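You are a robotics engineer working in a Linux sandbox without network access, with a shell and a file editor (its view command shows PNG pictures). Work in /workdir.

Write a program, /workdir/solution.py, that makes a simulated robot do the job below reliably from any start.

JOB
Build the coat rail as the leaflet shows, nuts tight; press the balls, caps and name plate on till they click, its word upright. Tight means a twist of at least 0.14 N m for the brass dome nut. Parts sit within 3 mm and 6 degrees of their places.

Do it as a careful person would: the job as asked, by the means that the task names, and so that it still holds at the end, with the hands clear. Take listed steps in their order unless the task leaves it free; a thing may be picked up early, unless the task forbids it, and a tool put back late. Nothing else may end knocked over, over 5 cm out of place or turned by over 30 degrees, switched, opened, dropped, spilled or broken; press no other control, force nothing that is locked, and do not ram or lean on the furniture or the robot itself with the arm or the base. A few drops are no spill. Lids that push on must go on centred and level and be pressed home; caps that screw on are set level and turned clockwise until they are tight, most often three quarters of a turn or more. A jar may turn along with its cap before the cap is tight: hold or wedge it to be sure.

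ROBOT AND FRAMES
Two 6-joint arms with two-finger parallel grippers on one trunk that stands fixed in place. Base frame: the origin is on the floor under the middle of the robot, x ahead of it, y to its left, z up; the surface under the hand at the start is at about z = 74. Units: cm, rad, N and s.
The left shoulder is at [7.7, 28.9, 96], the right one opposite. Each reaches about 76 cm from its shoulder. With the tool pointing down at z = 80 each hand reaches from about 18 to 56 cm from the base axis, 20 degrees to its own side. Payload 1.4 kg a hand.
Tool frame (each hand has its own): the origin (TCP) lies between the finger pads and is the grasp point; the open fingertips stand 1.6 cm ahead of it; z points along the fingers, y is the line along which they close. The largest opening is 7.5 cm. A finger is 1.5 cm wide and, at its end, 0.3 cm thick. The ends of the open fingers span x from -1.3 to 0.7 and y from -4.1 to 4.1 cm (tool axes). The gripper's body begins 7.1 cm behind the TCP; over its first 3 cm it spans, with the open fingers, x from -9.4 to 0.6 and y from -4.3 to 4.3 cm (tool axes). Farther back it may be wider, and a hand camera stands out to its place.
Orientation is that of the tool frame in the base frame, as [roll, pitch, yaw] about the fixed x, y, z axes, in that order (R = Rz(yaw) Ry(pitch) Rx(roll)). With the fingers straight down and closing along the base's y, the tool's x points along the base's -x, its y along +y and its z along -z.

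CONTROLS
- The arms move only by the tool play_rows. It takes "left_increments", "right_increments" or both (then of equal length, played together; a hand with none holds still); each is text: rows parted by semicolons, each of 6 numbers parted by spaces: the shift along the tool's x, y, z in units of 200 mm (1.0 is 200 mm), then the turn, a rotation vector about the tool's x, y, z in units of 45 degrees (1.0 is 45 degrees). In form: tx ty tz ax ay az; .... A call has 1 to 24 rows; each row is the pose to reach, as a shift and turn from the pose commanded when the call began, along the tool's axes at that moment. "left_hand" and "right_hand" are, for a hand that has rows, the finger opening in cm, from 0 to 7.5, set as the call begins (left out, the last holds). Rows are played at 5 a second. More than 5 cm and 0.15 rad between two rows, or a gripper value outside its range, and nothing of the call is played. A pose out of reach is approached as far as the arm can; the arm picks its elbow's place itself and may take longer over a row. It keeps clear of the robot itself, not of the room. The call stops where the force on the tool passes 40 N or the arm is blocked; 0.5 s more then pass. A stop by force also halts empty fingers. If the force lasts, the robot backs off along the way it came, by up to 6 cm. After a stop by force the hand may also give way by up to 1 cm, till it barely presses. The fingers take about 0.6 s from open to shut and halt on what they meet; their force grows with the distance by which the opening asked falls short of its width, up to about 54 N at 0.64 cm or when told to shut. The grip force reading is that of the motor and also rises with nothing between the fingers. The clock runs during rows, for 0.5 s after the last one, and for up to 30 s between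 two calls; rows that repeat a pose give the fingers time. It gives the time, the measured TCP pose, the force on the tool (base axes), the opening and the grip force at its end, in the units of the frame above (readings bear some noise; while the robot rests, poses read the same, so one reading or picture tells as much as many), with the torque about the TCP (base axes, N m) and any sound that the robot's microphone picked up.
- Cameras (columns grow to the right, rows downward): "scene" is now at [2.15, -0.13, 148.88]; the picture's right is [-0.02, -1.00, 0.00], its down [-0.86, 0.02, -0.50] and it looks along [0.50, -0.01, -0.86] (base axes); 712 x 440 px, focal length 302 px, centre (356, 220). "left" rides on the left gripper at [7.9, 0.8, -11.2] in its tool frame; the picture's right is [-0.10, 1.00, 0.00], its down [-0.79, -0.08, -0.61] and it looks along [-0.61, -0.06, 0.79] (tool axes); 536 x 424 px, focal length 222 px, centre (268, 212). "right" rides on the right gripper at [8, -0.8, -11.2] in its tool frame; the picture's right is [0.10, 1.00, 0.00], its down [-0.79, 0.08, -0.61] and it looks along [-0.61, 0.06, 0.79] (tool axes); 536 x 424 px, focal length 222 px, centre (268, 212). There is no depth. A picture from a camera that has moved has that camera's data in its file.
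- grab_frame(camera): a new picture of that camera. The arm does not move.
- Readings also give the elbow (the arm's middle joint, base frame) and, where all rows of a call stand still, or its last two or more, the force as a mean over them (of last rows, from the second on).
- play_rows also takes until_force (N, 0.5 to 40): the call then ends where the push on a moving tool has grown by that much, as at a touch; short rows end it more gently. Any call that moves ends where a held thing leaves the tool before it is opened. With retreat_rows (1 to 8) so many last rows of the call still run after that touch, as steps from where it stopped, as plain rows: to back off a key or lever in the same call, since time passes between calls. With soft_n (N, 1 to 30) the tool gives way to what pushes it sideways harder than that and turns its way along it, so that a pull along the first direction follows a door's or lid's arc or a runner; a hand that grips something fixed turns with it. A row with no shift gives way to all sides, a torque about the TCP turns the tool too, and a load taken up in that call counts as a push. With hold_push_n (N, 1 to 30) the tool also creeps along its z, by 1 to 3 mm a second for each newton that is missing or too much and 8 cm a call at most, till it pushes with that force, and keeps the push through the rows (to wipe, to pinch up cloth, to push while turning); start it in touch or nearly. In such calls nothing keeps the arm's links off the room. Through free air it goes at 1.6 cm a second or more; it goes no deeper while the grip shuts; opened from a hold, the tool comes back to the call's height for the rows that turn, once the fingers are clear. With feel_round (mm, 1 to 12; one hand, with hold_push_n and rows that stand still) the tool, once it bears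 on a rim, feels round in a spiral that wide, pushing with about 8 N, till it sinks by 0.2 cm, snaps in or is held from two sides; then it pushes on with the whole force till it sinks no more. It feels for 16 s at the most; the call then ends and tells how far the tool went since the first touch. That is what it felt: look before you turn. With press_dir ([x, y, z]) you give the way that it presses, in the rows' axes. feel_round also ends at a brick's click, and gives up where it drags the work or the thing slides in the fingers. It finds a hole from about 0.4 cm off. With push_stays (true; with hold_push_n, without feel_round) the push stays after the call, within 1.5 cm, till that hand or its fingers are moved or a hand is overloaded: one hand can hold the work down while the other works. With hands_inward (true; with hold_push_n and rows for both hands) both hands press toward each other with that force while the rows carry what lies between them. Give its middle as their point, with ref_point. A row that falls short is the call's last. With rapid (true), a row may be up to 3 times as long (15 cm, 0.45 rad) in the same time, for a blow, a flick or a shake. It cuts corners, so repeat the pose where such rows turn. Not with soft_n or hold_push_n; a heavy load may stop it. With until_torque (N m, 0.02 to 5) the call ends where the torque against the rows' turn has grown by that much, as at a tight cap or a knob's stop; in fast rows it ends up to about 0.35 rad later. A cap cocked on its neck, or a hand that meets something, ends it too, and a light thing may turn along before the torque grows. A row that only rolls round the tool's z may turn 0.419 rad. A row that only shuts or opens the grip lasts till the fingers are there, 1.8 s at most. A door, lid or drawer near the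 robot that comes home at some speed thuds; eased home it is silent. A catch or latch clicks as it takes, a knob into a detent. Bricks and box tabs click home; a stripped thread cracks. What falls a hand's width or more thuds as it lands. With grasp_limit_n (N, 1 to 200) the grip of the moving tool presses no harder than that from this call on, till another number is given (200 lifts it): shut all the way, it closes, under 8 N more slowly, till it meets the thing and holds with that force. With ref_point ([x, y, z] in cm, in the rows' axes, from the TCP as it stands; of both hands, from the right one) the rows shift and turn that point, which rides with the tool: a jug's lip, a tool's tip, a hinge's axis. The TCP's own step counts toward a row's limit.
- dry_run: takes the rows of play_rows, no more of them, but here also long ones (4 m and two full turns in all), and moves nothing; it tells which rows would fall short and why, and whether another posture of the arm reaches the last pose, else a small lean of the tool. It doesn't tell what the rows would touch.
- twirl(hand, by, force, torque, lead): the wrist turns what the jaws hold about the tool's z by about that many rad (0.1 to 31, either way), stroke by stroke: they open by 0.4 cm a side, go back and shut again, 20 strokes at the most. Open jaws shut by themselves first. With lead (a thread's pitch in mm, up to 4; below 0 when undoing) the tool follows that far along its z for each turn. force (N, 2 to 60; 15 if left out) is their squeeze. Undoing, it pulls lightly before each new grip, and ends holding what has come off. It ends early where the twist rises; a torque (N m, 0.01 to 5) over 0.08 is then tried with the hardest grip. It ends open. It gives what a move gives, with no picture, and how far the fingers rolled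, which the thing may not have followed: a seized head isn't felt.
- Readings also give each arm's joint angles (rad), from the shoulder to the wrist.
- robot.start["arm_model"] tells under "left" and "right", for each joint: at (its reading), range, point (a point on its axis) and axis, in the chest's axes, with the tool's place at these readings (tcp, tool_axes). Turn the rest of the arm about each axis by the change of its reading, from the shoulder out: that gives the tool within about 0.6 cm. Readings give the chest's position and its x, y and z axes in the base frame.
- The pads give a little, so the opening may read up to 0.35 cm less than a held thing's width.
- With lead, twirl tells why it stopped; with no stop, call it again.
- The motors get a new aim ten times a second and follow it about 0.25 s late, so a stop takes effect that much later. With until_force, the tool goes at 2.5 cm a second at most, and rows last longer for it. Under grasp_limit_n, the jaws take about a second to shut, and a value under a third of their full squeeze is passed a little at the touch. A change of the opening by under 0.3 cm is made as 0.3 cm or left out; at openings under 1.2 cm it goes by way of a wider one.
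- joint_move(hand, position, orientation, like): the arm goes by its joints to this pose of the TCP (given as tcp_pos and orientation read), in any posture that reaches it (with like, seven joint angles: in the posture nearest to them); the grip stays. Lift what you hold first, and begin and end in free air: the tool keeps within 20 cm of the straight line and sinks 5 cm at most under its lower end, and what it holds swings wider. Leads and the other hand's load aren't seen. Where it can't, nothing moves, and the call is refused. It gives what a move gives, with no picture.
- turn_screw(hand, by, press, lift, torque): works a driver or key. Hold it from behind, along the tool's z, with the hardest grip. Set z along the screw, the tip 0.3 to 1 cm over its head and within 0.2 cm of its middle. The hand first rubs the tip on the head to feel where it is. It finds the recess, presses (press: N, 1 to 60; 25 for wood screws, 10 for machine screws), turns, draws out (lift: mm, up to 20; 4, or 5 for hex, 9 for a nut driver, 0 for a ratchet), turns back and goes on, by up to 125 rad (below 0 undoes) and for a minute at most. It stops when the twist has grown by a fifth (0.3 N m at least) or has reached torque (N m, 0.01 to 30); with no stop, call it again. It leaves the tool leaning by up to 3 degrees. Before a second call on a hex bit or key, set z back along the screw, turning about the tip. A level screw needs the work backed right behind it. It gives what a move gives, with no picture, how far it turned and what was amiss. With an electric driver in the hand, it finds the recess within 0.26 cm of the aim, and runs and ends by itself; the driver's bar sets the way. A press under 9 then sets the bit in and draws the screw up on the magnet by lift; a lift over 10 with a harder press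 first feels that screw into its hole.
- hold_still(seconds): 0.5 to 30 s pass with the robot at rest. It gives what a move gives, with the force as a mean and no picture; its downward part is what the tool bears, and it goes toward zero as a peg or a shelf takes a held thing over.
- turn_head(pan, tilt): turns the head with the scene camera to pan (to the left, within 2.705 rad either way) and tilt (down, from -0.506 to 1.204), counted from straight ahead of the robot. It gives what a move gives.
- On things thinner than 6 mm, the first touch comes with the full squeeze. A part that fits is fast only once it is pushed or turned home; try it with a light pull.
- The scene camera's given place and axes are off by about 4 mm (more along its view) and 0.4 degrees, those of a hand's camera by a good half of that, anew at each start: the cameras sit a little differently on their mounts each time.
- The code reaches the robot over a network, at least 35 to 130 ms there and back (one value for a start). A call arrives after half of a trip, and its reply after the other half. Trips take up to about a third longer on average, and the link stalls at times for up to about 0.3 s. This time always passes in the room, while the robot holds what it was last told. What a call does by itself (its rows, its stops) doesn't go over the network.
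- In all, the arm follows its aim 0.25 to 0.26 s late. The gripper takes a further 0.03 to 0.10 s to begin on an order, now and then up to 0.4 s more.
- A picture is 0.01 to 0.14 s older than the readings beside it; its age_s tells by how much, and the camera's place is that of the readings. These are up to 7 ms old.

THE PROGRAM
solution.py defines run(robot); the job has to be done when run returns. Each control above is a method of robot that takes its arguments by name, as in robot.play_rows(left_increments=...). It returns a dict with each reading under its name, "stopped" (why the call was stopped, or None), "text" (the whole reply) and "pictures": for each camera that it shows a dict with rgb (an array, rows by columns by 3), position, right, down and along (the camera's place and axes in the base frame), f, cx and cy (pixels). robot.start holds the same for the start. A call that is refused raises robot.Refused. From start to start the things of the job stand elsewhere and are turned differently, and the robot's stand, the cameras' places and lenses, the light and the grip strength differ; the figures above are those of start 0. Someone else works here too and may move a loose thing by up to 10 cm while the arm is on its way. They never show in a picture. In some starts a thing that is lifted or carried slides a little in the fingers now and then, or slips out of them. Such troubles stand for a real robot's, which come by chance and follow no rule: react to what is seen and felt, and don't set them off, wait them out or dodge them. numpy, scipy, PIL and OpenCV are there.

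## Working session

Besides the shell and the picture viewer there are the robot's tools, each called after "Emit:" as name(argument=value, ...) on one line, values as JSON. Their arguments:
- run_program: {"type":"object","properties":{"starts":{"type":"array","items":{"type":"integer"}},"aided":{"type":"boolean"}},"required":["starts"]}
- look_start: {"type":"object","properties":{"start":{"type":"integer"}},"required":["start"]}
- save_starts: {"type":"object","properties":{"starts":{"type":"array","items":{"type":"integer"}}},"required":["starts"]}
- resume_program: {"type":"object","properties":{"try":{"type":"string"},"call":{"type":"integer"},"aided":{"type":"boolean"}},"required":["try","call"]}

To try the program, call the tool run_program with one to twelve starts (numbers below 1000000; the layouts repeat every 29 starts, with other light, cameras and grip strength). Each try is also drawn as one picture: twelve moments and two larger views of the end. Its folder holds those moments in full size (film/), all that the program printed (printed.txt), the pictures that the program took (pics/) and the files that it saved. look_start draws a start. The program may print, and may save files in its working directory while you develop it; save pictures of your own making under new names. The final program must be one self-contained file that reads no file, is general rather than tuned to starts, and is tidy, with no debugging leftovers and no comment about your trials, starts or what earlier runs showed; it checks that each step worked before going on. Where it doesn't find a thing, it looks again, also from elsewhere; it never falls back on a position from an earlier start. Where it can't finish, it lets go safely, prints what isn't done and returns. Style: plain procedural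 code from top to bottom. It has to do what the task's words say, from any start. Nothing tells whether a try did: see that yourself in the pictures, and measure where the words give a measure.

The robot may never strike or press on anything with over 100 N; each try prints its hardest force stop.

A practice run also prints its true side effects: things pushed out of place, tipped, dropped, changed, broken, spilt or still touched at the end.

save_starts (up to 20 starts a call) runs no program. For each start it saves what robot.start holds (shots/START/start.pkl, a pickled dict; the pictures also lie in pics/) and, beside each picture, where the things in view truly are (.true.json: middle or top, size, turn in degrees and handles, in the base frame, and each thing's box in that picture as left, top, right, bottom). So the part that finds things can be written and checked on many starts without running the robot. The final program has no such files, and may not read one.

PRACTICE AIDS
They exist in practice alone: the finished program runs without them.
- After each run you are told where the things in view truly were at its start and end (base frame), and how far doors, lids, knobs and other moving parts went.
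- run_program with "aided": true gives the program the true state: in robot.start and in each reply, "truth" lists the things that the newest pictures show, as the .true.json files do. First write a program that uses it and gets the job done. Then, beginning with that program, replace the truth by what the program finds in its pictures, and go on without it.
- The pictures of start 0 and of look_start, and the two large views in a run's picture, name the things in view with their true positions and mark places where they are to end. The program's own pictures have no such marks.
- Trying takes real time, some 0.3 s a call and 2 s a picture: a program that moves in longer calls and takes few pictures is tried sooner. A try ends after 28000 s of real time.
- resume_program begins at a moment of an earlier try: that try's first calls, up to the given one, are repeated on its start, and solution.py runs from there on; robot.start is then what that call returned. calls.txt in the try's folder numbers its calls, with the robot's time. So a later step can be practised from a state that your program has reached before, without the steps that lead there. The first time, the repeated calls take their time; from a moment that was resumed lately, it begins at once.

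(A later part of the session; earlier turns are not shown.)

Emit:
run_program(starts=[0,5,9,15,22,24], aided=true)

```text
start 0: the program ran to its end; ended at 264 s after 194 calls; force stops 0; side effects: none; picture: runs/021_start0/film.png
truly, at the start (base frame, cm): red back plate middle [40.7, 13.0, 75.7], turned -90.0 degrees; swan neck hook middle [48.6, 45.2, 77.3], turned 95.0 degrees; yellow back plate middle [40.7, 26.9, 75.7], turned -90.0 degrees; swan neck hook middle [66.1, 22.2, 77.3], turned -37.0 degrees; green back plate middle [40.7, 5.9, 75.7], turned -90.0 degrees; swan neck hook middle [47.9, 52.4, 77.3], turned 115.0 degrees; blue back plate middle [40.7, 19.9, 75.7], turned -90.0 degrees; swan neck hook middle [38.1, 47.3, 77.3], turned -8.0 degrees; brass dome nut middle [35.5, 3.9, 75.1], turned 83.0 degrees; white ball middle [55.3, -29.9, 75.9], turned 141.0 degrees; brass dome nut middle [38.0, -23.7, 74.9], turned -32.0 degrees; white ball middle [41.4, -37.6, 75.0], turned -2.0 degrees; brass dome nut middle [64.5, -8.5, 74.9], turned -35.0 degrees; white ball middle [45.9, 8.2, 75.1], turned -93.0 degrees; brass dome nut middle [40.3, 9.9, 75.6], turned 142.0 degrees; white ball middle [67.4, -16.5, 75.0], turned -115.0 degrees
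truly, at the end (base frame, cm): red back plate middle [40.7, 13.0, 75.7], turned -90.0 degrees; swan neck hook middle [48.6, 45.2, 77.3], turned 95.0 degrees; yellow back plate middle [40.7, 26.9, 75.7], turned -90.0 degrees; swan neck hook middle [66.1, 22.2, 77.3], turned -37.0 degrees; green back plate middle [40.7, 5.9, 75.7], turned -90.0 degrees; swan neck hook middle [47.9, 52.4, 77.3], turned 115.0 degrees; blue back plate middle [40.7, 19.9, 75.7], turned -90.0 degrees; swan neck hook middle [38.1, 47.3, 77.3], turned -8.0 degrees; brass dome nut middle [35.5, 3.9, 75.1], turned 83.0 degrees; white ball middle [55.3, -29.9, 75.9], turned 141.0 degrees; brass dome nut middle [38.0, -23.7, 74.9], turned -32.0 degrees; white ball middle [41.4, -37.6, 75.0], turned -2.0 degrees; brass dome nut middle [64.5, -8.5, 74.9], turned -35.0 degrees; white ball middle [45.9, 8.2, 75.1], turned -93.0 degrees; brass dome nut middle [40.3, 9.9, 75.6], turned 142.0 degrees; white ball middle [67.4, -16.5, 75.0], turned -115.0 degrees

start 5: the program ran to its end; ended at 282 s after 192 calls; force stops 0; side effects: none; picture: runs/021_start5/film.png
truly, at the start (base frame, cm): red back plate middle [29.2, 15.9, 75.7], turned -87.0 degrees; swan neck hook middle [48.1, 46.0, 77.3], turned 71.0 degrees; yellow back plate middle [28.6, 29.8, 75.7], turned -87.0 degrees; swan neck hook middle [55.4, 22.6, 77.3], turned 40.0 degrees; green back plate middle [29.6, 8.9, 75.7], turned -87.0 degrees; swan neck hook middle [59.9, 44.7, 77.3], turned -93.0 degrees; blue back plate middle [28.9, 22.9, 75.7], turned -87.0 degrees; swan neck hook middle [30.7, 42.6, 77.3], turned 10.0 degrees; brass dome nut middle [26.8, -28.1, 74.9], turned -165.0 degrees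; white ball middle [19.4, 5.5, 75.0], turned 136.0 degrees; brass dome nut middle [20.1, -11.4, 74.9], turned -146.0 degrees; white ball middle [26.4, -20.9, 75.0], turned 142.0 degrees; brass dome nut middle [39.1, -16.4, 76.1], turned 180.0 degrees; white ball middle [32.1, -10.2, 75.0], turned -50.0 degrees; brass dome nut middle [28.5, 0.0, 74.8], turned 42.0 degrees; white ball middle [27.5, -9.7, 75.0], turned -169.0 degrees
truly, at the end (base frame, cm): red back plate middle [29.2, 15.9, 75.7], turned -87.0 degrees; swan neck hook middle [48.1, 46.0, 77.3], turned 71.0 degrees; yellow back plate middle [28.6, 29.8, 75.7], turned -87.0 degrees; swan neck hook middle [55.4, 22.6, 77.3], turned 40.0 degrees; green back plate middle [29.6, 8.9, 75.7], turned -87.0 degrees; swan neck hook middle [59.9, 44.7, 77.3], turned -93.0 degrees; blue back plate middle [28.9, 22.9, 75.7], turned -87.0 degrees; swan neck hook middle [30.7, 42.6, 77.3], turned 10.0 degrees; brass dome nut middle [26.8, -28.1, 74.9], turned -165.0 degrees; white ball middle [19.4, 5.5, 75.0], turned 136.0 degrees; brass dome nut middle [20.1, -11.4, 74.9], turned -146.0 degrees; white ball middle [26.4, -20.9, 75.0], turned 142.0 degrees; brass dome nut middle [39.1, -16.4, 76.1], turned 180.0 degrees; white ball middle [32.1, -10.2, 75.0], turned -50.0 degrees; brass dome nut middle [28.5, 0.0, 74.8], turned 42.0 degrees; white ball middle [27.5, -9.7, 75.0], turned -169.0 degrees

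start 9: the program ran to its end; ended at 258 s after 190 calls; force stops 0; side effects: none; picture: runs/021_start9/film.png
truly, at the start (base frame, cm): red back plate middle [48.0, 10.5, 75.7], turned -90.0 degrees; swan neck hook middle [57.6, 38.1, 77.3], turned -90.0 degrees; yellow back plate middle [48.0, 24.5, 75.7], turned -90.0 degrees; swan neck hook middle [79.7, 41.4, 77.3], turned 12.0 degrees; green back plate middle [48.0, 3.5, 75.7], turned -90.0 degrees; swan neck hook middle [73.5, 42.2, 77.3], turned 16.0 degrees; blue back plate middle [48.0, 17.5, 75.7], turned -90.0 degrees; swan neck hook middle [62.2, 49.4, 77.3], turned 71.0 degrees; brass dome nut middle [41.8, -15.6, 74.9], turned -138.0 degrees; white ball middle [43.5, -6.9, 75.0], turned -169.0 degrees; brass dome nut middle [66.2, -28.8, 75.7], turned -125.0 degrees; white ball middle [47.3, -3.8, 75.0], turned 89.0 degrees; brass dome nut middle [75.1, -31.7, 74.9], turned 73.0 degrees; white ball middle [52.8, -10.3, 75.0], turned -160.0 degrees; brass dome nut middle [40.7, 0.5, 74.9], turned -44.0 degrees; white ball middle [51.0, -26.1, 75.9], turned -138.0 degrees
truly, at the end (base frame, cm): red back plate middle [48.0, 10.5, 75.7], turned -90.0 degrees; swan neck hook middle [57.6, 38.1, 77.3], turned -90.0 degrees; yellow back plate middle [48.0, 24.5, 75.7], turned -90.0 degrees; swan neck hook middle [79.7, 41.4, 77.3], turned 12.0 degrees; green back plate middle [48.0, 3.5, 75.7], turned -90.0 degrees; swan neck hook middle [73.5, 42.2, 77.3], turned 16.0 degrees; blue back plate middle [48.0, 17.5, 75.7], turned -90.0 degrees; swan neck hook middle [62.2, 49.4, 77.3], turned 71.0 degrees; brass dome nut middle [41.8, -15.6, 74.9], turned -138.0 degrees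; white ball middle [43.5, -6.9, 75.0], turned -169.0 degrees; brass dome nut middle [66.2, -28.8, 75.7], turned -125.0 degrees; white ball middle [47.3, -3.8, 75.0], turned 89.0 degrees; brass dome nut middle [75.1, -31.7, 74.9], turned 73.0 degrees; white ball middle [52.8, -10.3, 75.0], turned -160.0 degrees; brass dome nut middle [40.7, 0.5, 74.9], turned -44.0 degrees; white ball middle [51.0, -26.1, 75.9], turned -138.0 degrees

start 15: the program ran to its end; ended at 275 s after 192 calls; force stops 0; side effects: none; picture: runs/021_start15/film.png
truly, at the start (base frame, cm): red back plate middle [25.3, 24.3, 75.7], turned -90.0 degrees; swan neck hook middle [57.1, 48.9, 77.3], turned 93.0 degrees; yellow back plate middle [25.2, 38.3, 75.7], turned -90.0 degrees; swan neck hook middle [28.9, 49.9, 77.3], turned 70.0 degrees; green back plate middle [25.3, 17.3, 75.7], turned -90.0 degrees; swan neck hook middle [39.4, 53.1, 77.3], turned 72.0 degrees; blue back plate middle [25.3, 31.3, 75.7], turned -90.0 degrees; swan neck hook middle [63.4, 53.8, 77.3], turned 98.0 degrees; brass dome nut middle [53.7, 11.3, 74.9], turned -41.0 degrees; white ball middle [31.4, 0.9, 75.0], turned 6.0 degrees; brass dome nut middle [57.3, -17.4, 74.9], turned 138.0 degrees; white ball middle [39.6, -27.0, 75.0], turned -119.0 degrees; brass dome nut middle [38.1, -19.2, 75.7], turned 26.0 degrees; white ball middle [57.0, -1.6, 75.0], turned 63.0 degrees; brass dome nut middle [25.3, 22.8, 76.7], turned 148.0 degrees; white ball middle [39.3, -5.5, 75.1], turned -176.0 degrees
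truly, at the end (base frame, cm): red back plate middle [25.3, 24.3, 75.7], turned -90.0 degrees; swan neck hook middle [57.1, 48.9, 77.3], turned 93.0 degrees; yellow back plate middle [25.2, 38.3, 75.7], turned -90.0 degrees; swan neck hook middle [28.9, 49.9, 77.3], turned 70.0 degrees; green back plate middle [25.3, 17.3, 75.7], turned -90.0 degrees; swan neck hook middle [39.4, 53.1, 77.3], turned 72.0 degrees; blue back plate middle [25.3, 31.3, 75.7], turned -90.0 degrees; swan neck hook middle [63.4, 53.8, 77.3], turned 98.0 degrees; brass dome nut middle [53.7, 11.3, 74.9], turned -41.0 degrees; white ball middle [31.4, 0.9, 75.0], turned 6.0 degrees; brass dome nut middle [57.3, -17.4, 74.9], turned 138.0 degrees; white ball middle [39.6, -27.0, 75.0], turned -119.0 degrees; brass dome nut middle [38.1, -19.2, 75.7], turned 26.0 degrees; white ball middle [57.0, -1.6, 75.0], turned 63.0 degrees; brass dome nut middle [25.3, 22.8, 76.7], turned 148.0 degrees; white ball middle [39.3, -5.5, 75.1], turned -176.0 degrees

start 22: the program ran to its end; ended at 264 s after 193 calls; force stops 0; side effects: none; picture: runs/021_start22/film.png
truly, at the start (base frame, cm): red back plate middle [30.3, 15.9, 75.7], turned -86.0 degrees; swan neck hook middle [58.1, 37.5, 77.3], turned -115.0 degrees; yellow back plate middle [29.4, 29.8, 75.7], turned -86.0 degrees; swan neck hook middle [43.3, 45.4, 77.3], turned -47.0 degrees; green back plate middle [30.8, 8.9, 75.7], turned -86.0 degrees; swan neck hook middle [30.6, 40.0, 77.3], turned -135.0 degrees; blue back plate middle [29.9, 22.9, 75.7], turned -86.0 degrees; swan neck hook middle [56.0, 50.8, 77.3], turned -73.0 degrees; brass dome nut middle [31.3, -31.0, 74.9], turned -105.0 degrees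; white ball middle [70.7, -27.6, 75.0], turned 134.0 degrees; brass dome nut middle [41.7, -14.8, 74.9], turned -29.0 degrees; white ball middle [36.7, -6.3, 75.0], turned 41.0 degrees; brass dome nut middle [46.9, -29.3, 76.1], turned -139.0 degrees; white ball middle [48.0, -15.2, 75.0], turned 81.0 degrees; brass dome nut middle [63.1, -16.5, 74.9], turned 98.0 degrees; white ball middle [57.8, -11.8, 75.0], turned 47.0 degrees
truly, at the end (base frame, cm): red back plate middle [30.3, 15.9, 75.7], turned -86.0 degrees; swan neck hook middle [58.1, 37.5, 77.3], turned -115.0 degrees; yellow back plate middle [29.4, 29.8, 75.7], turned -86.0 degrees; swan neck hook middle [43.3, 45.4, 77.3], turned -47.0 degrees; green back plate middle [30.8, 8.9, 75.7], turned -86.0 degrees; swan neck hook middle [30.6, 40.0, 77.3], turned -135.0 degrees; blue back plate middle [29.9, 22.9, 75.7], turned -86.0 degrees; swan neck hook middle [56.0, 50.8, 77.3], turned -73.0 degrees; brass dome nut middle [31.3, -31.0, 74.9], turned -105.0 degrees; white ball middle [75.2, -36.1, 75.0], turned 145.0 degrees; brass dome nut middle [41.7, -14.8, 74.9], turned -29.0 degrees; white ball middle [36.7, -6.3, 75.0], turned 41.0 degrees; brass dome nut middle [46.9, -29.3, 76.1], turned -139.0 degrees; white ball middle [48.0, -15.2, 75.0], turned 81.0 degrees; brass dome nut middle [63.1, -16.5, 74.9], turned 98.0 degrees; white ball middle [57.8, -11.8, 75.0], turned 47.0 degrees

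start 24: the program ran to its end; ended at 297 s after 194 calls; force stops 0; side effects: none; picture: runs/021_start24/film.png
truly, at the start (base frame, cm): red back plate middle [27.0, 24.9, 75.7], turned -97.0 degrees; swan neck hook middle [54.5, 36.4, 77.3], turned 176.0 degrees; yellow back plate middle [28.7, 38.8, 75.7], turned -97.0 degrees; swan neck hook middle [23.9, 53.7, 77.3], turned -174.0 degrees; green back plate middle [26.2, 17.9, 75.7], turned -97.0 degrees; swan neck hook middle [47.3, 52.9, 77.3], turned -99.0 degrees; blue back plate middle [27.9, 31.8, 75.7], turned -97.0 degrees; swan neck hook middle [43.6, 63.0, 77.3], turned -75.0 degrees; brass dome nut middle [28.4, -3.8, 74.9], turned 127.0 degrees; white ball middle [58.1, -15.2, 75.0], turned 27.0 degrees; brass dome nut middle [20.7, 6.7, 74.9], turned 8.0 degrees; white ball middle [46.8, -29.3, 75.0], turned -67.0 degrees; brass dome nut middle [26.7, -20.3, 74.9], turned -78.0 degrees; white ball middle [30.4, 23.0, 76.9], turned -143.0 degrees; brass dome nut middle [24.7, 23.0, 76.6], turned 180.0 degrees; white ball middle [54.6, -9.4, 75.0], turned 89.0 degrees
truly, at the end (base frame, cm): red back plate middle [27.0, 24.9, 75.7], turned -97.0 degrees; swan neck hook middle [54.5, 36.4, 77.3], turned 176.0 degrees; yellow back plate middle [28.7, 38.8, 75.7], turned -97.0 degrees; swan neck hook middle [23.9, 53.7, 77.3], turned -174.0 degrees; green back plate middle [26.2, 17.9, 75.7], turned -97.0 degrees; swan neck hook middle [47.3, 52.9, 77.3], turned -99.0 degrees; blue back plate middle [27.9, 31.8, 75.7], turned -97.0 degrees; swan neck hook middle [43.6, 63.0, 77.3], turned -75.0 degrees; brass dome nut middle [28.4, -3.8, 74.9], turned 127.0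 degrees; white ball middle [58.1, -15.2, 75.0], turned 27.0 degrees; brass dome nut middle [20.7, 6.7, 74.9], turned 8.0 degrees; white ball middle [46.8, -29.3, 75.0], turned -67.0 degrees; brass dome nut middle [26.7, -20.3, 74.9], turned -78.0 degrees; white ball middle [30.4, 23.0, 76.9], turned -143.0 degrees; brass dome nut middle [24.7, 23.0, 76.6], turned 180.0 degrees; white ball middle [54.6, -9.4, 75.0], turned 89.0 degrees
```

```bash
cd /workdir; for s in 0 5 9 15 22 24; do echo == $s; cut -c1-700 runs/021_start$s/log.txt; done
```

```text
== 0
[71 90] bundle 320 [(29, np.float64(-0.13)), (25, np.float64(0.11)), (63, np.float64(0.03))] [90 23  4 22 31 61 25 59 56 22 34 24 31 10 33  0 53 16  9 45 35 11 42 35 17 22 59 70 36 59 31 46 21] 0.269 [-0.    -0.001  0.003  0.026 -0.012  0.009  0.642  0.339  0.494 -0.132 -0.253  0.473 -0.002  0.001  0.001] [-0.001 -0.004  0.002 -0.065 -0.017 -0.04  -1.524  0.427  0.777  0.049 -0.013 -0.035 -0.004  0.001  0.001] [ 0.098 -0.085  0.333 -0.009  0.003  0.003]
[71 90] table [68.7 12.  74. ] 0.000 rail [53.564 10.325 76.6  ] 0.001
[71 90] parts [('red', [40.0, 13.0], 0.95), ('yellow', [40.0, 27.0], 0.86), ('green', [41.0, 6.0], 0.97), ('blue', [40.0, 20.0], 0.95), ('name', [40.0, -5.0], 0.83), ('hook', [45.0, 52.0], 0.8), ('hook', [67.0, 25.0], 0.78), ('hook', [38.0, 50.0], 0.77), ('hook', [45.0, 46.0], 0.74), ('ball', [67.0, -16.0], 0.83), ('ball', [41.0, -37.0], 0.8), ('ball', [55.0, -29.0], 0.76), ('ball', [46.0, 9.0], 0.7), ('nut', [38.0, -23.0], 0.88), ('nut', [64.0, -8.0], 0.87), ('nut', [41.0, 10.0], 0.75), ('nut', [36.0, 4.0], 0.66), ('cap', [57.0, -35.0], 0.97), ('cap', [63.0, -24.0], 0.97)]
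[72 106] CHECKPOINT calibrated call 72 cpu 20 real 138
[194 264] END cpu 23 real 307
== 5
[70 89] bundle 330 [(24, np.float64(-0.04)), (28, np.float64(0.0)), (69, np.float64(0.08))] [68 29 18 18 20 44 16 47 44 30 28 34 17 15 14 15 39 29  6 36 28 36 30 30 48 30 44 54 26 47 24 31 27] 0.305 [ 0.006 -0.003  0.002  0.058  0.03   0.017  1.392  0.423  0.088 -0.123 -0.197  0.135  0.002  0.002  0.002] [-0.001 -0.01  -0.002 -0.094  0.001 -0.023 -2.54   0.321  0.085 -0.259  0.08   0.15   0.002  0.001  0.   ] [ 0.127 -0.082 -0.029  0.001  0.012  0.001]
[70 89] table [60.358 16.5   74.   ] -0.009 rail [43.523 15.04  76.6  ] 0.000
[70 89] parts [('red', [29.0, 16.0], 0.91), ('yellow', [28.0, 30.0], 0.75), ('green', [29.0, 9.0], 0.96), ('blue', [29.0, 23.0], 0.89), ('name', [33.0, -3.0], 0.93), ('hook', [53.0, 25.0], 0.84), ('hook', [62.0, 45.0], 0.83), ('hook', [30.0, 45.0], 0.74), ('hook', [45.0, 47.0], 0.74), ('ball', [32.0, -10.0], 0.96), ('ball', [26.0, -21.0], 0.94), ('ball', [27.0, -10.0], 0.91), ('ball', [25.0, 92.0], 0.61), ('nut', [26.0, -28.0], 0.96), ('nut', [28.0, 0.0], 0.95), ('nut', [20.0, -11.0], 0.81), ('nut', [39.0, -16.0], 0.58), ('cap', [57.0, -19.0], 0.92), ('cap', [48.0, -29.0], 0.88)]
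[71 106] CHECKPOINT calibrated call 71 cpu 21 real 147
[88 130]    >> play_rows {'left_hand': 4.0} ["left hand out of reach, approached as far as the arm can: row 11 (row 11: the arm would meet the robot's body; short by 0.3 cm and 0.14 rad)"]
[88 133] TROUBLE the arm was stopped on its way plate [28.115 30.    75.5  ]
[192 282] END cpu 23 real 344
== 9
[67 86] bundle 274 [(18, np.float64(-0.05)), (26, np.float64(0.03)), (75, np.float64(0.06))] [58 17  9  6 23 48 41 46 33 41 16 12 22 24 27  4 48 12 14 38 26 42 25 47 14 58 23 39 28 31 21] 0.272 [ 0.003 -0.001 -0.001 -0.001 -0.005  0.036  0.21  -0.569  0.752  0.008 -0.22   0.326 -0.003 -0.003 -0.001] [-0.006 -0.006 -0.003  0.014 -0.011 -0.073  0.667  0.091  0.095 -0.21   0.12   0.208 -0.003  0.001  0.   ] [-0.097  0.053  0.512  0.004  0.003  0.001]
[67 86] table [79.1 10.4 74. ] 0.000 rail [64.127  9.608 76.6  ] -0.001
[67 86] parts [('red', [48.0, 10.0], 0.98), ('yellow', [48.0, 24.0], 0.89), ('green', [48.0, 3.0], 0.99), ('blue', [48.0, 17.0], 0.98), ('name', [46.0, -14.0], 0.85), ('hook', [60.0, 38.0], 0.93), ('hook', [60.0, 50.0], 0.88), ('hook', [78.0, 44.0], 0.79), ('hook', [71.0, 44.0], 0.68), ('ball', [44.0, -7.0], 0.93), ('ball', [53.0, -10.0], 0.91), ('ball', [48.0, -4.0], 0.9), ('ball', [52.0, -26.0], 0.73), ('nut', [75.0, -32.0], 0.99), ('nut', [41.0, 0.0], 0.98), ('nut', [42.0, -16.0], 0.96), ('nut', [67.0, -29.0], 0.91), ('cap', [63.0, -23.0], 0.96), ('cap', [58.0, -35.0], 0.95)]
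[68 103] CHECKPOINT calibrated call 68 cpu 20 real 134
[190 258] END cpu 22 real 296
== 15
[70 90] bundle 209 [(16, np.float64(-0.14)), (23, np.float64(0.02)), (45, np.float64(0.03))] [40 24 18  8 18 55 19  9 38  8 22 27 26  7 21  9 38  5  7 10 11 14 19 23 15 20 42 43 19 39 26 28 20] 0.264 [-0.003  0.003  0.004 -0.01  -0.013  0.022 -0.719  0.158  0.715  0.049 -0.099 -0.055 -0.006  0.002  0.002] [-0.005 -0.011  0.002  0.056 -0.017  0.096  0.669 -0.003 -0.027 -0.258  0.034  0.357 -0.002 -0.001 -0.   ] [ 0.006 -0.017 -0.076 -0.002  0.011  0.002]
[70 90] table [59.9 22.  74. ] 0.000 rail [42.827 20.338 76.6  ] 0.003
[70 90] parts [('red', [24.0, 25.0], 0.79), ('yellow', [24.0, 39.0], 0.84), ('green', [24.0, 18.0], 0.98), ('blue', [24.0, 32.0], 0.96), ('name', [23.0, 2.0], 0.85), ('hook', [53.0, 49.0], 0.83), ('hook', [60.0, 54.0], 0.81), ('hook', [36.0, 55.0], 0.81), ('hook', [25.0, 51.0], 0.8), ('ball', [31.0, 1.0], 0.97), ('ball', [38.0, -5.0], 0.96), ('ball', [39.0, -26.0], 0.94), ('ball', [56.0, -1.0], 0.9), ('nut', [56.0, -17.0], 0.99), ('nut', [52.0, 12.0], 0.95), ('nut', [37.0, -19.0], 0.87), ('nut', [25.0, 23.0], 0.6), ('cap', [44.0, -20.0], 0.92), ('cap', [49.0, -9.0], 0.85)]
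[71 106] CHECKPOINT calibrated call 71 cpu 20 real 138
[94 140]    >> play_rows {'left_hand': 4.0} ["left hand out of reach, approached as far as the arm can: row 12 (row 12: the arm would meet the robot's body; short by 0.3 cm and 0.157 rad)"]
[94 144] TROUBLE the arm was stopped on its way nut [24.686 23.286 74.6  ]
[192 275] END cpu 22 real 317
== 22
[71 90] bundle 265 [(25, np.float64(-0.18)), (15, np.float64(0.04)), (65, np.float64(0.01))] [68 23 20 25 20 56 26 23 45 19 21 33 25 15 22  4 36 18 12 21 16 18  6 16 17 16 36 59 25 31 26 19 17] 0.281 [-0.004  0.008 -0.001  0.017 -0.003 -0.02  -0.096  0.055  0.816  0.043 -0.078  0.277 -0.002  0.002  0.002] [-0.004  0.006 -0.006  0.024 -0.005  0.012 -0.395 -0.165  0.554  0.021  0.145 -0.315 -0.002 -0.002 -0.002] [ 0.055  0.012  0.143 -0.     0.015  0.004]
[71 90] table [63.1 11.2 74. ] 0.000 rail [47.749  9.573 76.6  ] -0.002
[71 90] parts [('red', [29.0, 16.0], 0.93), ('yellow', [28.0, 30.0], 0.7), ('green', [30.0, 9.0], 0.91), ('blue', [29.0, 23.0], 0.79), ('name', [36.0, -40.0], 0.59), ('hook', [59.0, 36.0], 0.86), ('hook', [31.0, 38.0], 0.77), ('hook', [57.0, 52.0], 0.71), ('hook', [44.0, 47.0], 0.71), ('ball', [36.0, -6.0], 0.88), ('ball', [47.0, -15.0], 0.78), ('ball', [57.0, -12.0], 0.76), ('ball', [69.0, -28.0], 0.67), ('nut', [30.0, -31.0], 0.99), ('nut', [41.0, -15.0], 0.88), ('nut', [46.0, -30.0], 0.81), ('nut', [61.0, -17.0], 0.75), ('cap', [63.0, -22.0], 0.93), ('cap', [57.0, -33.0], 0.91)]
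[72 107] CHECKPOINT calibrated call 72 cpu 21 real 146
[77 113]    >> play_rows {'left_hand': 4.0} ["left hand out of reach, approached as far as the arm can: row 11 (row 11: the arm would meet the robot's body; short by 0.2 cm and 0.07 rad)"]
[77 116] TROUBLE the arm was stopped on its way plate [28.152 29.769 75.5  ]
[193 264] END cpu 24 real 318
== 24
[70 95] bundle 298 [(52, np.float64(-0.04)), (24, np.float64(0.11)), (49, np.float64(0.04))] [16 31 25 15 49 58 27 23 46 15 14  7 35 10 30  9 38 33 29 29 46 31 23 55 31 34 62 80 26 37 43 58 35] 0.251 [ 0.002 -0.002 -0.004 -0.015  0.034 -0.039 -0.198  0.682  0.469  0.112  0.042  0.062 -0.001  0.002  0.001] [ 0.004 -0.001 -0.    -0.071  0.036 -0.002 -1.658  0.275  0.858 -0.099 -0.018 -0.085 -0.002 -0.005 -0.003] [ 0.207 -0.107  0.14   0.001  0.001 -0.001]
[70 95] table [60.793 20.497 74.   ] -0.009 rail [43.85  19.821 76.6  ] -0.003
[70 95] parts [('red', [27.0, 25.0], 0.62), ('yellow', [29.0, 39.0], 0.77), ('green', [26.0, 18.0], 0.81), ('blue', [28.0, 32.0], 0.82), ('name', [24.0, -2.0], 0.83), ('hook', [50.0, 52.0], 0.93), ('hook', [24.0, 51.0], 0.9), ('hook', [54.0, 34.0], 0.9), ('hook', [46.0, 64.0], 0.86), ('ball', [54.0, -9.0], 0.94), ('ball', [58.0, -15.0], 0.94), ('ball', [31.0, 24.0], 0.93), ('ball', [47.0, -29.0], 0.92), ('nut', [27.0, -20.0], 0.97), ('nut', [28.0, -4.0], 0.93), ('nut', [21.0, 7.0], 0.84), ('nut', [25.0, 23.0], 0.73), ('cap', [44.0, -21.0], 0.84), ('cap', [50.0, -10.0], 0.67)]
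[71 113] CHECKPOINT calibrated call 71 cpu 22 real 152
[194 297] END cpu 25 real 333
```

```bash
cd /workdir; ls -la dev; wc -l dev/*.py
```

```text
total 268
drwxr-xr-x 2 agent agent  4096 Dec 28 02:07 .
drwxr-xr-x 8 agent agent  4096 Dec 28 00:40 ..
-rw-r--r-- 1 agent agent 19081 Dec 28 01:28 big0.pkl
-rwxr-xr-x 1 agent agent   159 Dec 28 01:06 build.sh
-rw-r--r-- 1 agent agent  1486 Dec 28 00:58 crops.py
-rw-r--r-- 1 agent agent  3580 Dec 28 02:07 d_head.py
-rw-r--r-- 1 agent agent  3188 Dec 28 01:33 dv.py
-rw-r--r-- 1 agent agent  2048 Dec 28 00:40 e1.py
-rw-r--r-- 1 agent agent  3417 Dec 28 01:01 e2.py
-rw-r--r-- 1 agent agent  2040 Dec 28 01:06 e3.py
-rw-r--r-- 1 agent agent  1430 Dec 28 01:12 e4.py
-rw-r--r-- 1 agent agent  1430 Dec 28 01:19 e5.py
-rw-r--r-- 1 agent agent  1359 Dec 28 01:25 e6.py
-rw-r--r-- 1 agent agent  2229 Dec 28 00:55 fit.py
-rw-r--r-- 1 agent agent  1983 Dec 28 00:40 k0.py
-rw-r--r-- 1 agent agent 56525 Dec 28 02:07 lib.py
-rw-r--r-- 1 agent agent  9835 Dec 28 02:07 m1_base.py
-rw-r--r-- 1 agent agent  4496 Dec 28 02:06 m1b_shapes.py
-rw-r--r-- 1 agent agent  2878 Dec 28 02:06 m2_vision.py
-rw-r--r-- 1 agent agent  7638 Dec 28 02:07 m3_calib.py
-rw-r--r-- 1 agent agent  1852 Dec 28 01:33 m4_colour.py
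-rw-r--r-- 1 agent agent  5738 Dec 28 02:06 m5_fit.py
-rw-r--r-- 1 agent agent 10624 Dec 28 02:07 m6_scene.py
-rw-r--r-- 1 agent agent  9884 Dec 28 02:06 m7_space.py
-rw-r--r-- 1 agent agent  1917 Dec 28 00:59 ortho.py
-rw-r--r-- 1 agent agent  5081 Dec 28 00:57 pba.py
-rw-r--r-- 1 agent agent  5368 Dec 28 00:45 sfm.py
-rw-r--r-- 1 agent agent  3304 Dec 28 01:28 shp.py
-rw-r--r-- 1 agent agent   665 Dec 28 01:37 sv.py
-rw-r--r-- 1 agent agent   980 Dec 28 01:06 t1.py
-rw-r--r-- 1 agent agent   298 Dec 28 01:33 t2.py
-rw-r--r-- 1 agent agent   823 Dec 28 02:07 t3.py
-rw-r--r-- 1 agent agent  3176 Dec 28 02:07 x0.py
-rw-r--r-- 1 agent agent  2184 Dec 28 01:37 x1.py
-rw-r--r-- 1 agent agent  2374 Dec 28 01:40 x2.py
-rw-r--r-- 1 agent agent  1781 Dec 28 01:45 x3.py
-rw-r--r-- 1 agent agent  1193 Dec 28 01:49 x4.py
-rw-r--r-- 1 agent agent  2864 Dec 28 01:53 x5.py
-rw-r--r-- 1 agent agent  1065 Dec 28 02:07 y1.py
    22 dev/crops.py
    94 dev/d_head.py
    48 dev/dv.py
    39 dev/e1.py
    57 dev/e2.py
    49 dev/e3.py
    35 dev/e4.py
    32 dev/e5.py
    32 dev/e6.py
    30 dev/fit.py
    37 dev/k0.py
  1225 dev/lib.py
   268 dev/m1_base.py
    81 dev/m1b_shapes.py
    69 dev/m2_vision.py
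   145 dev/m3_calib.py
    40 dev/m4_colour.py
   106 dev/m5_fit.py
   212 dev/m6_scene.py
   210 dev/m7_space.py
    37 dev/ortho.py
    69 dev/pba.py
    79 dev/sfm.py
    45 dev/shp.py
    11 dev/sv.py
    16 dev/t1.py
     8 dev/t2.py
     9 dev/t3.py
    74 dev/x0.py
    54 dev/x1.py
    56 dev/x2.py
    46 dev/x3.py
    28 dev/x4.py
    63 dev/x5.py
    25 dev/y1.py
  3451 total
```

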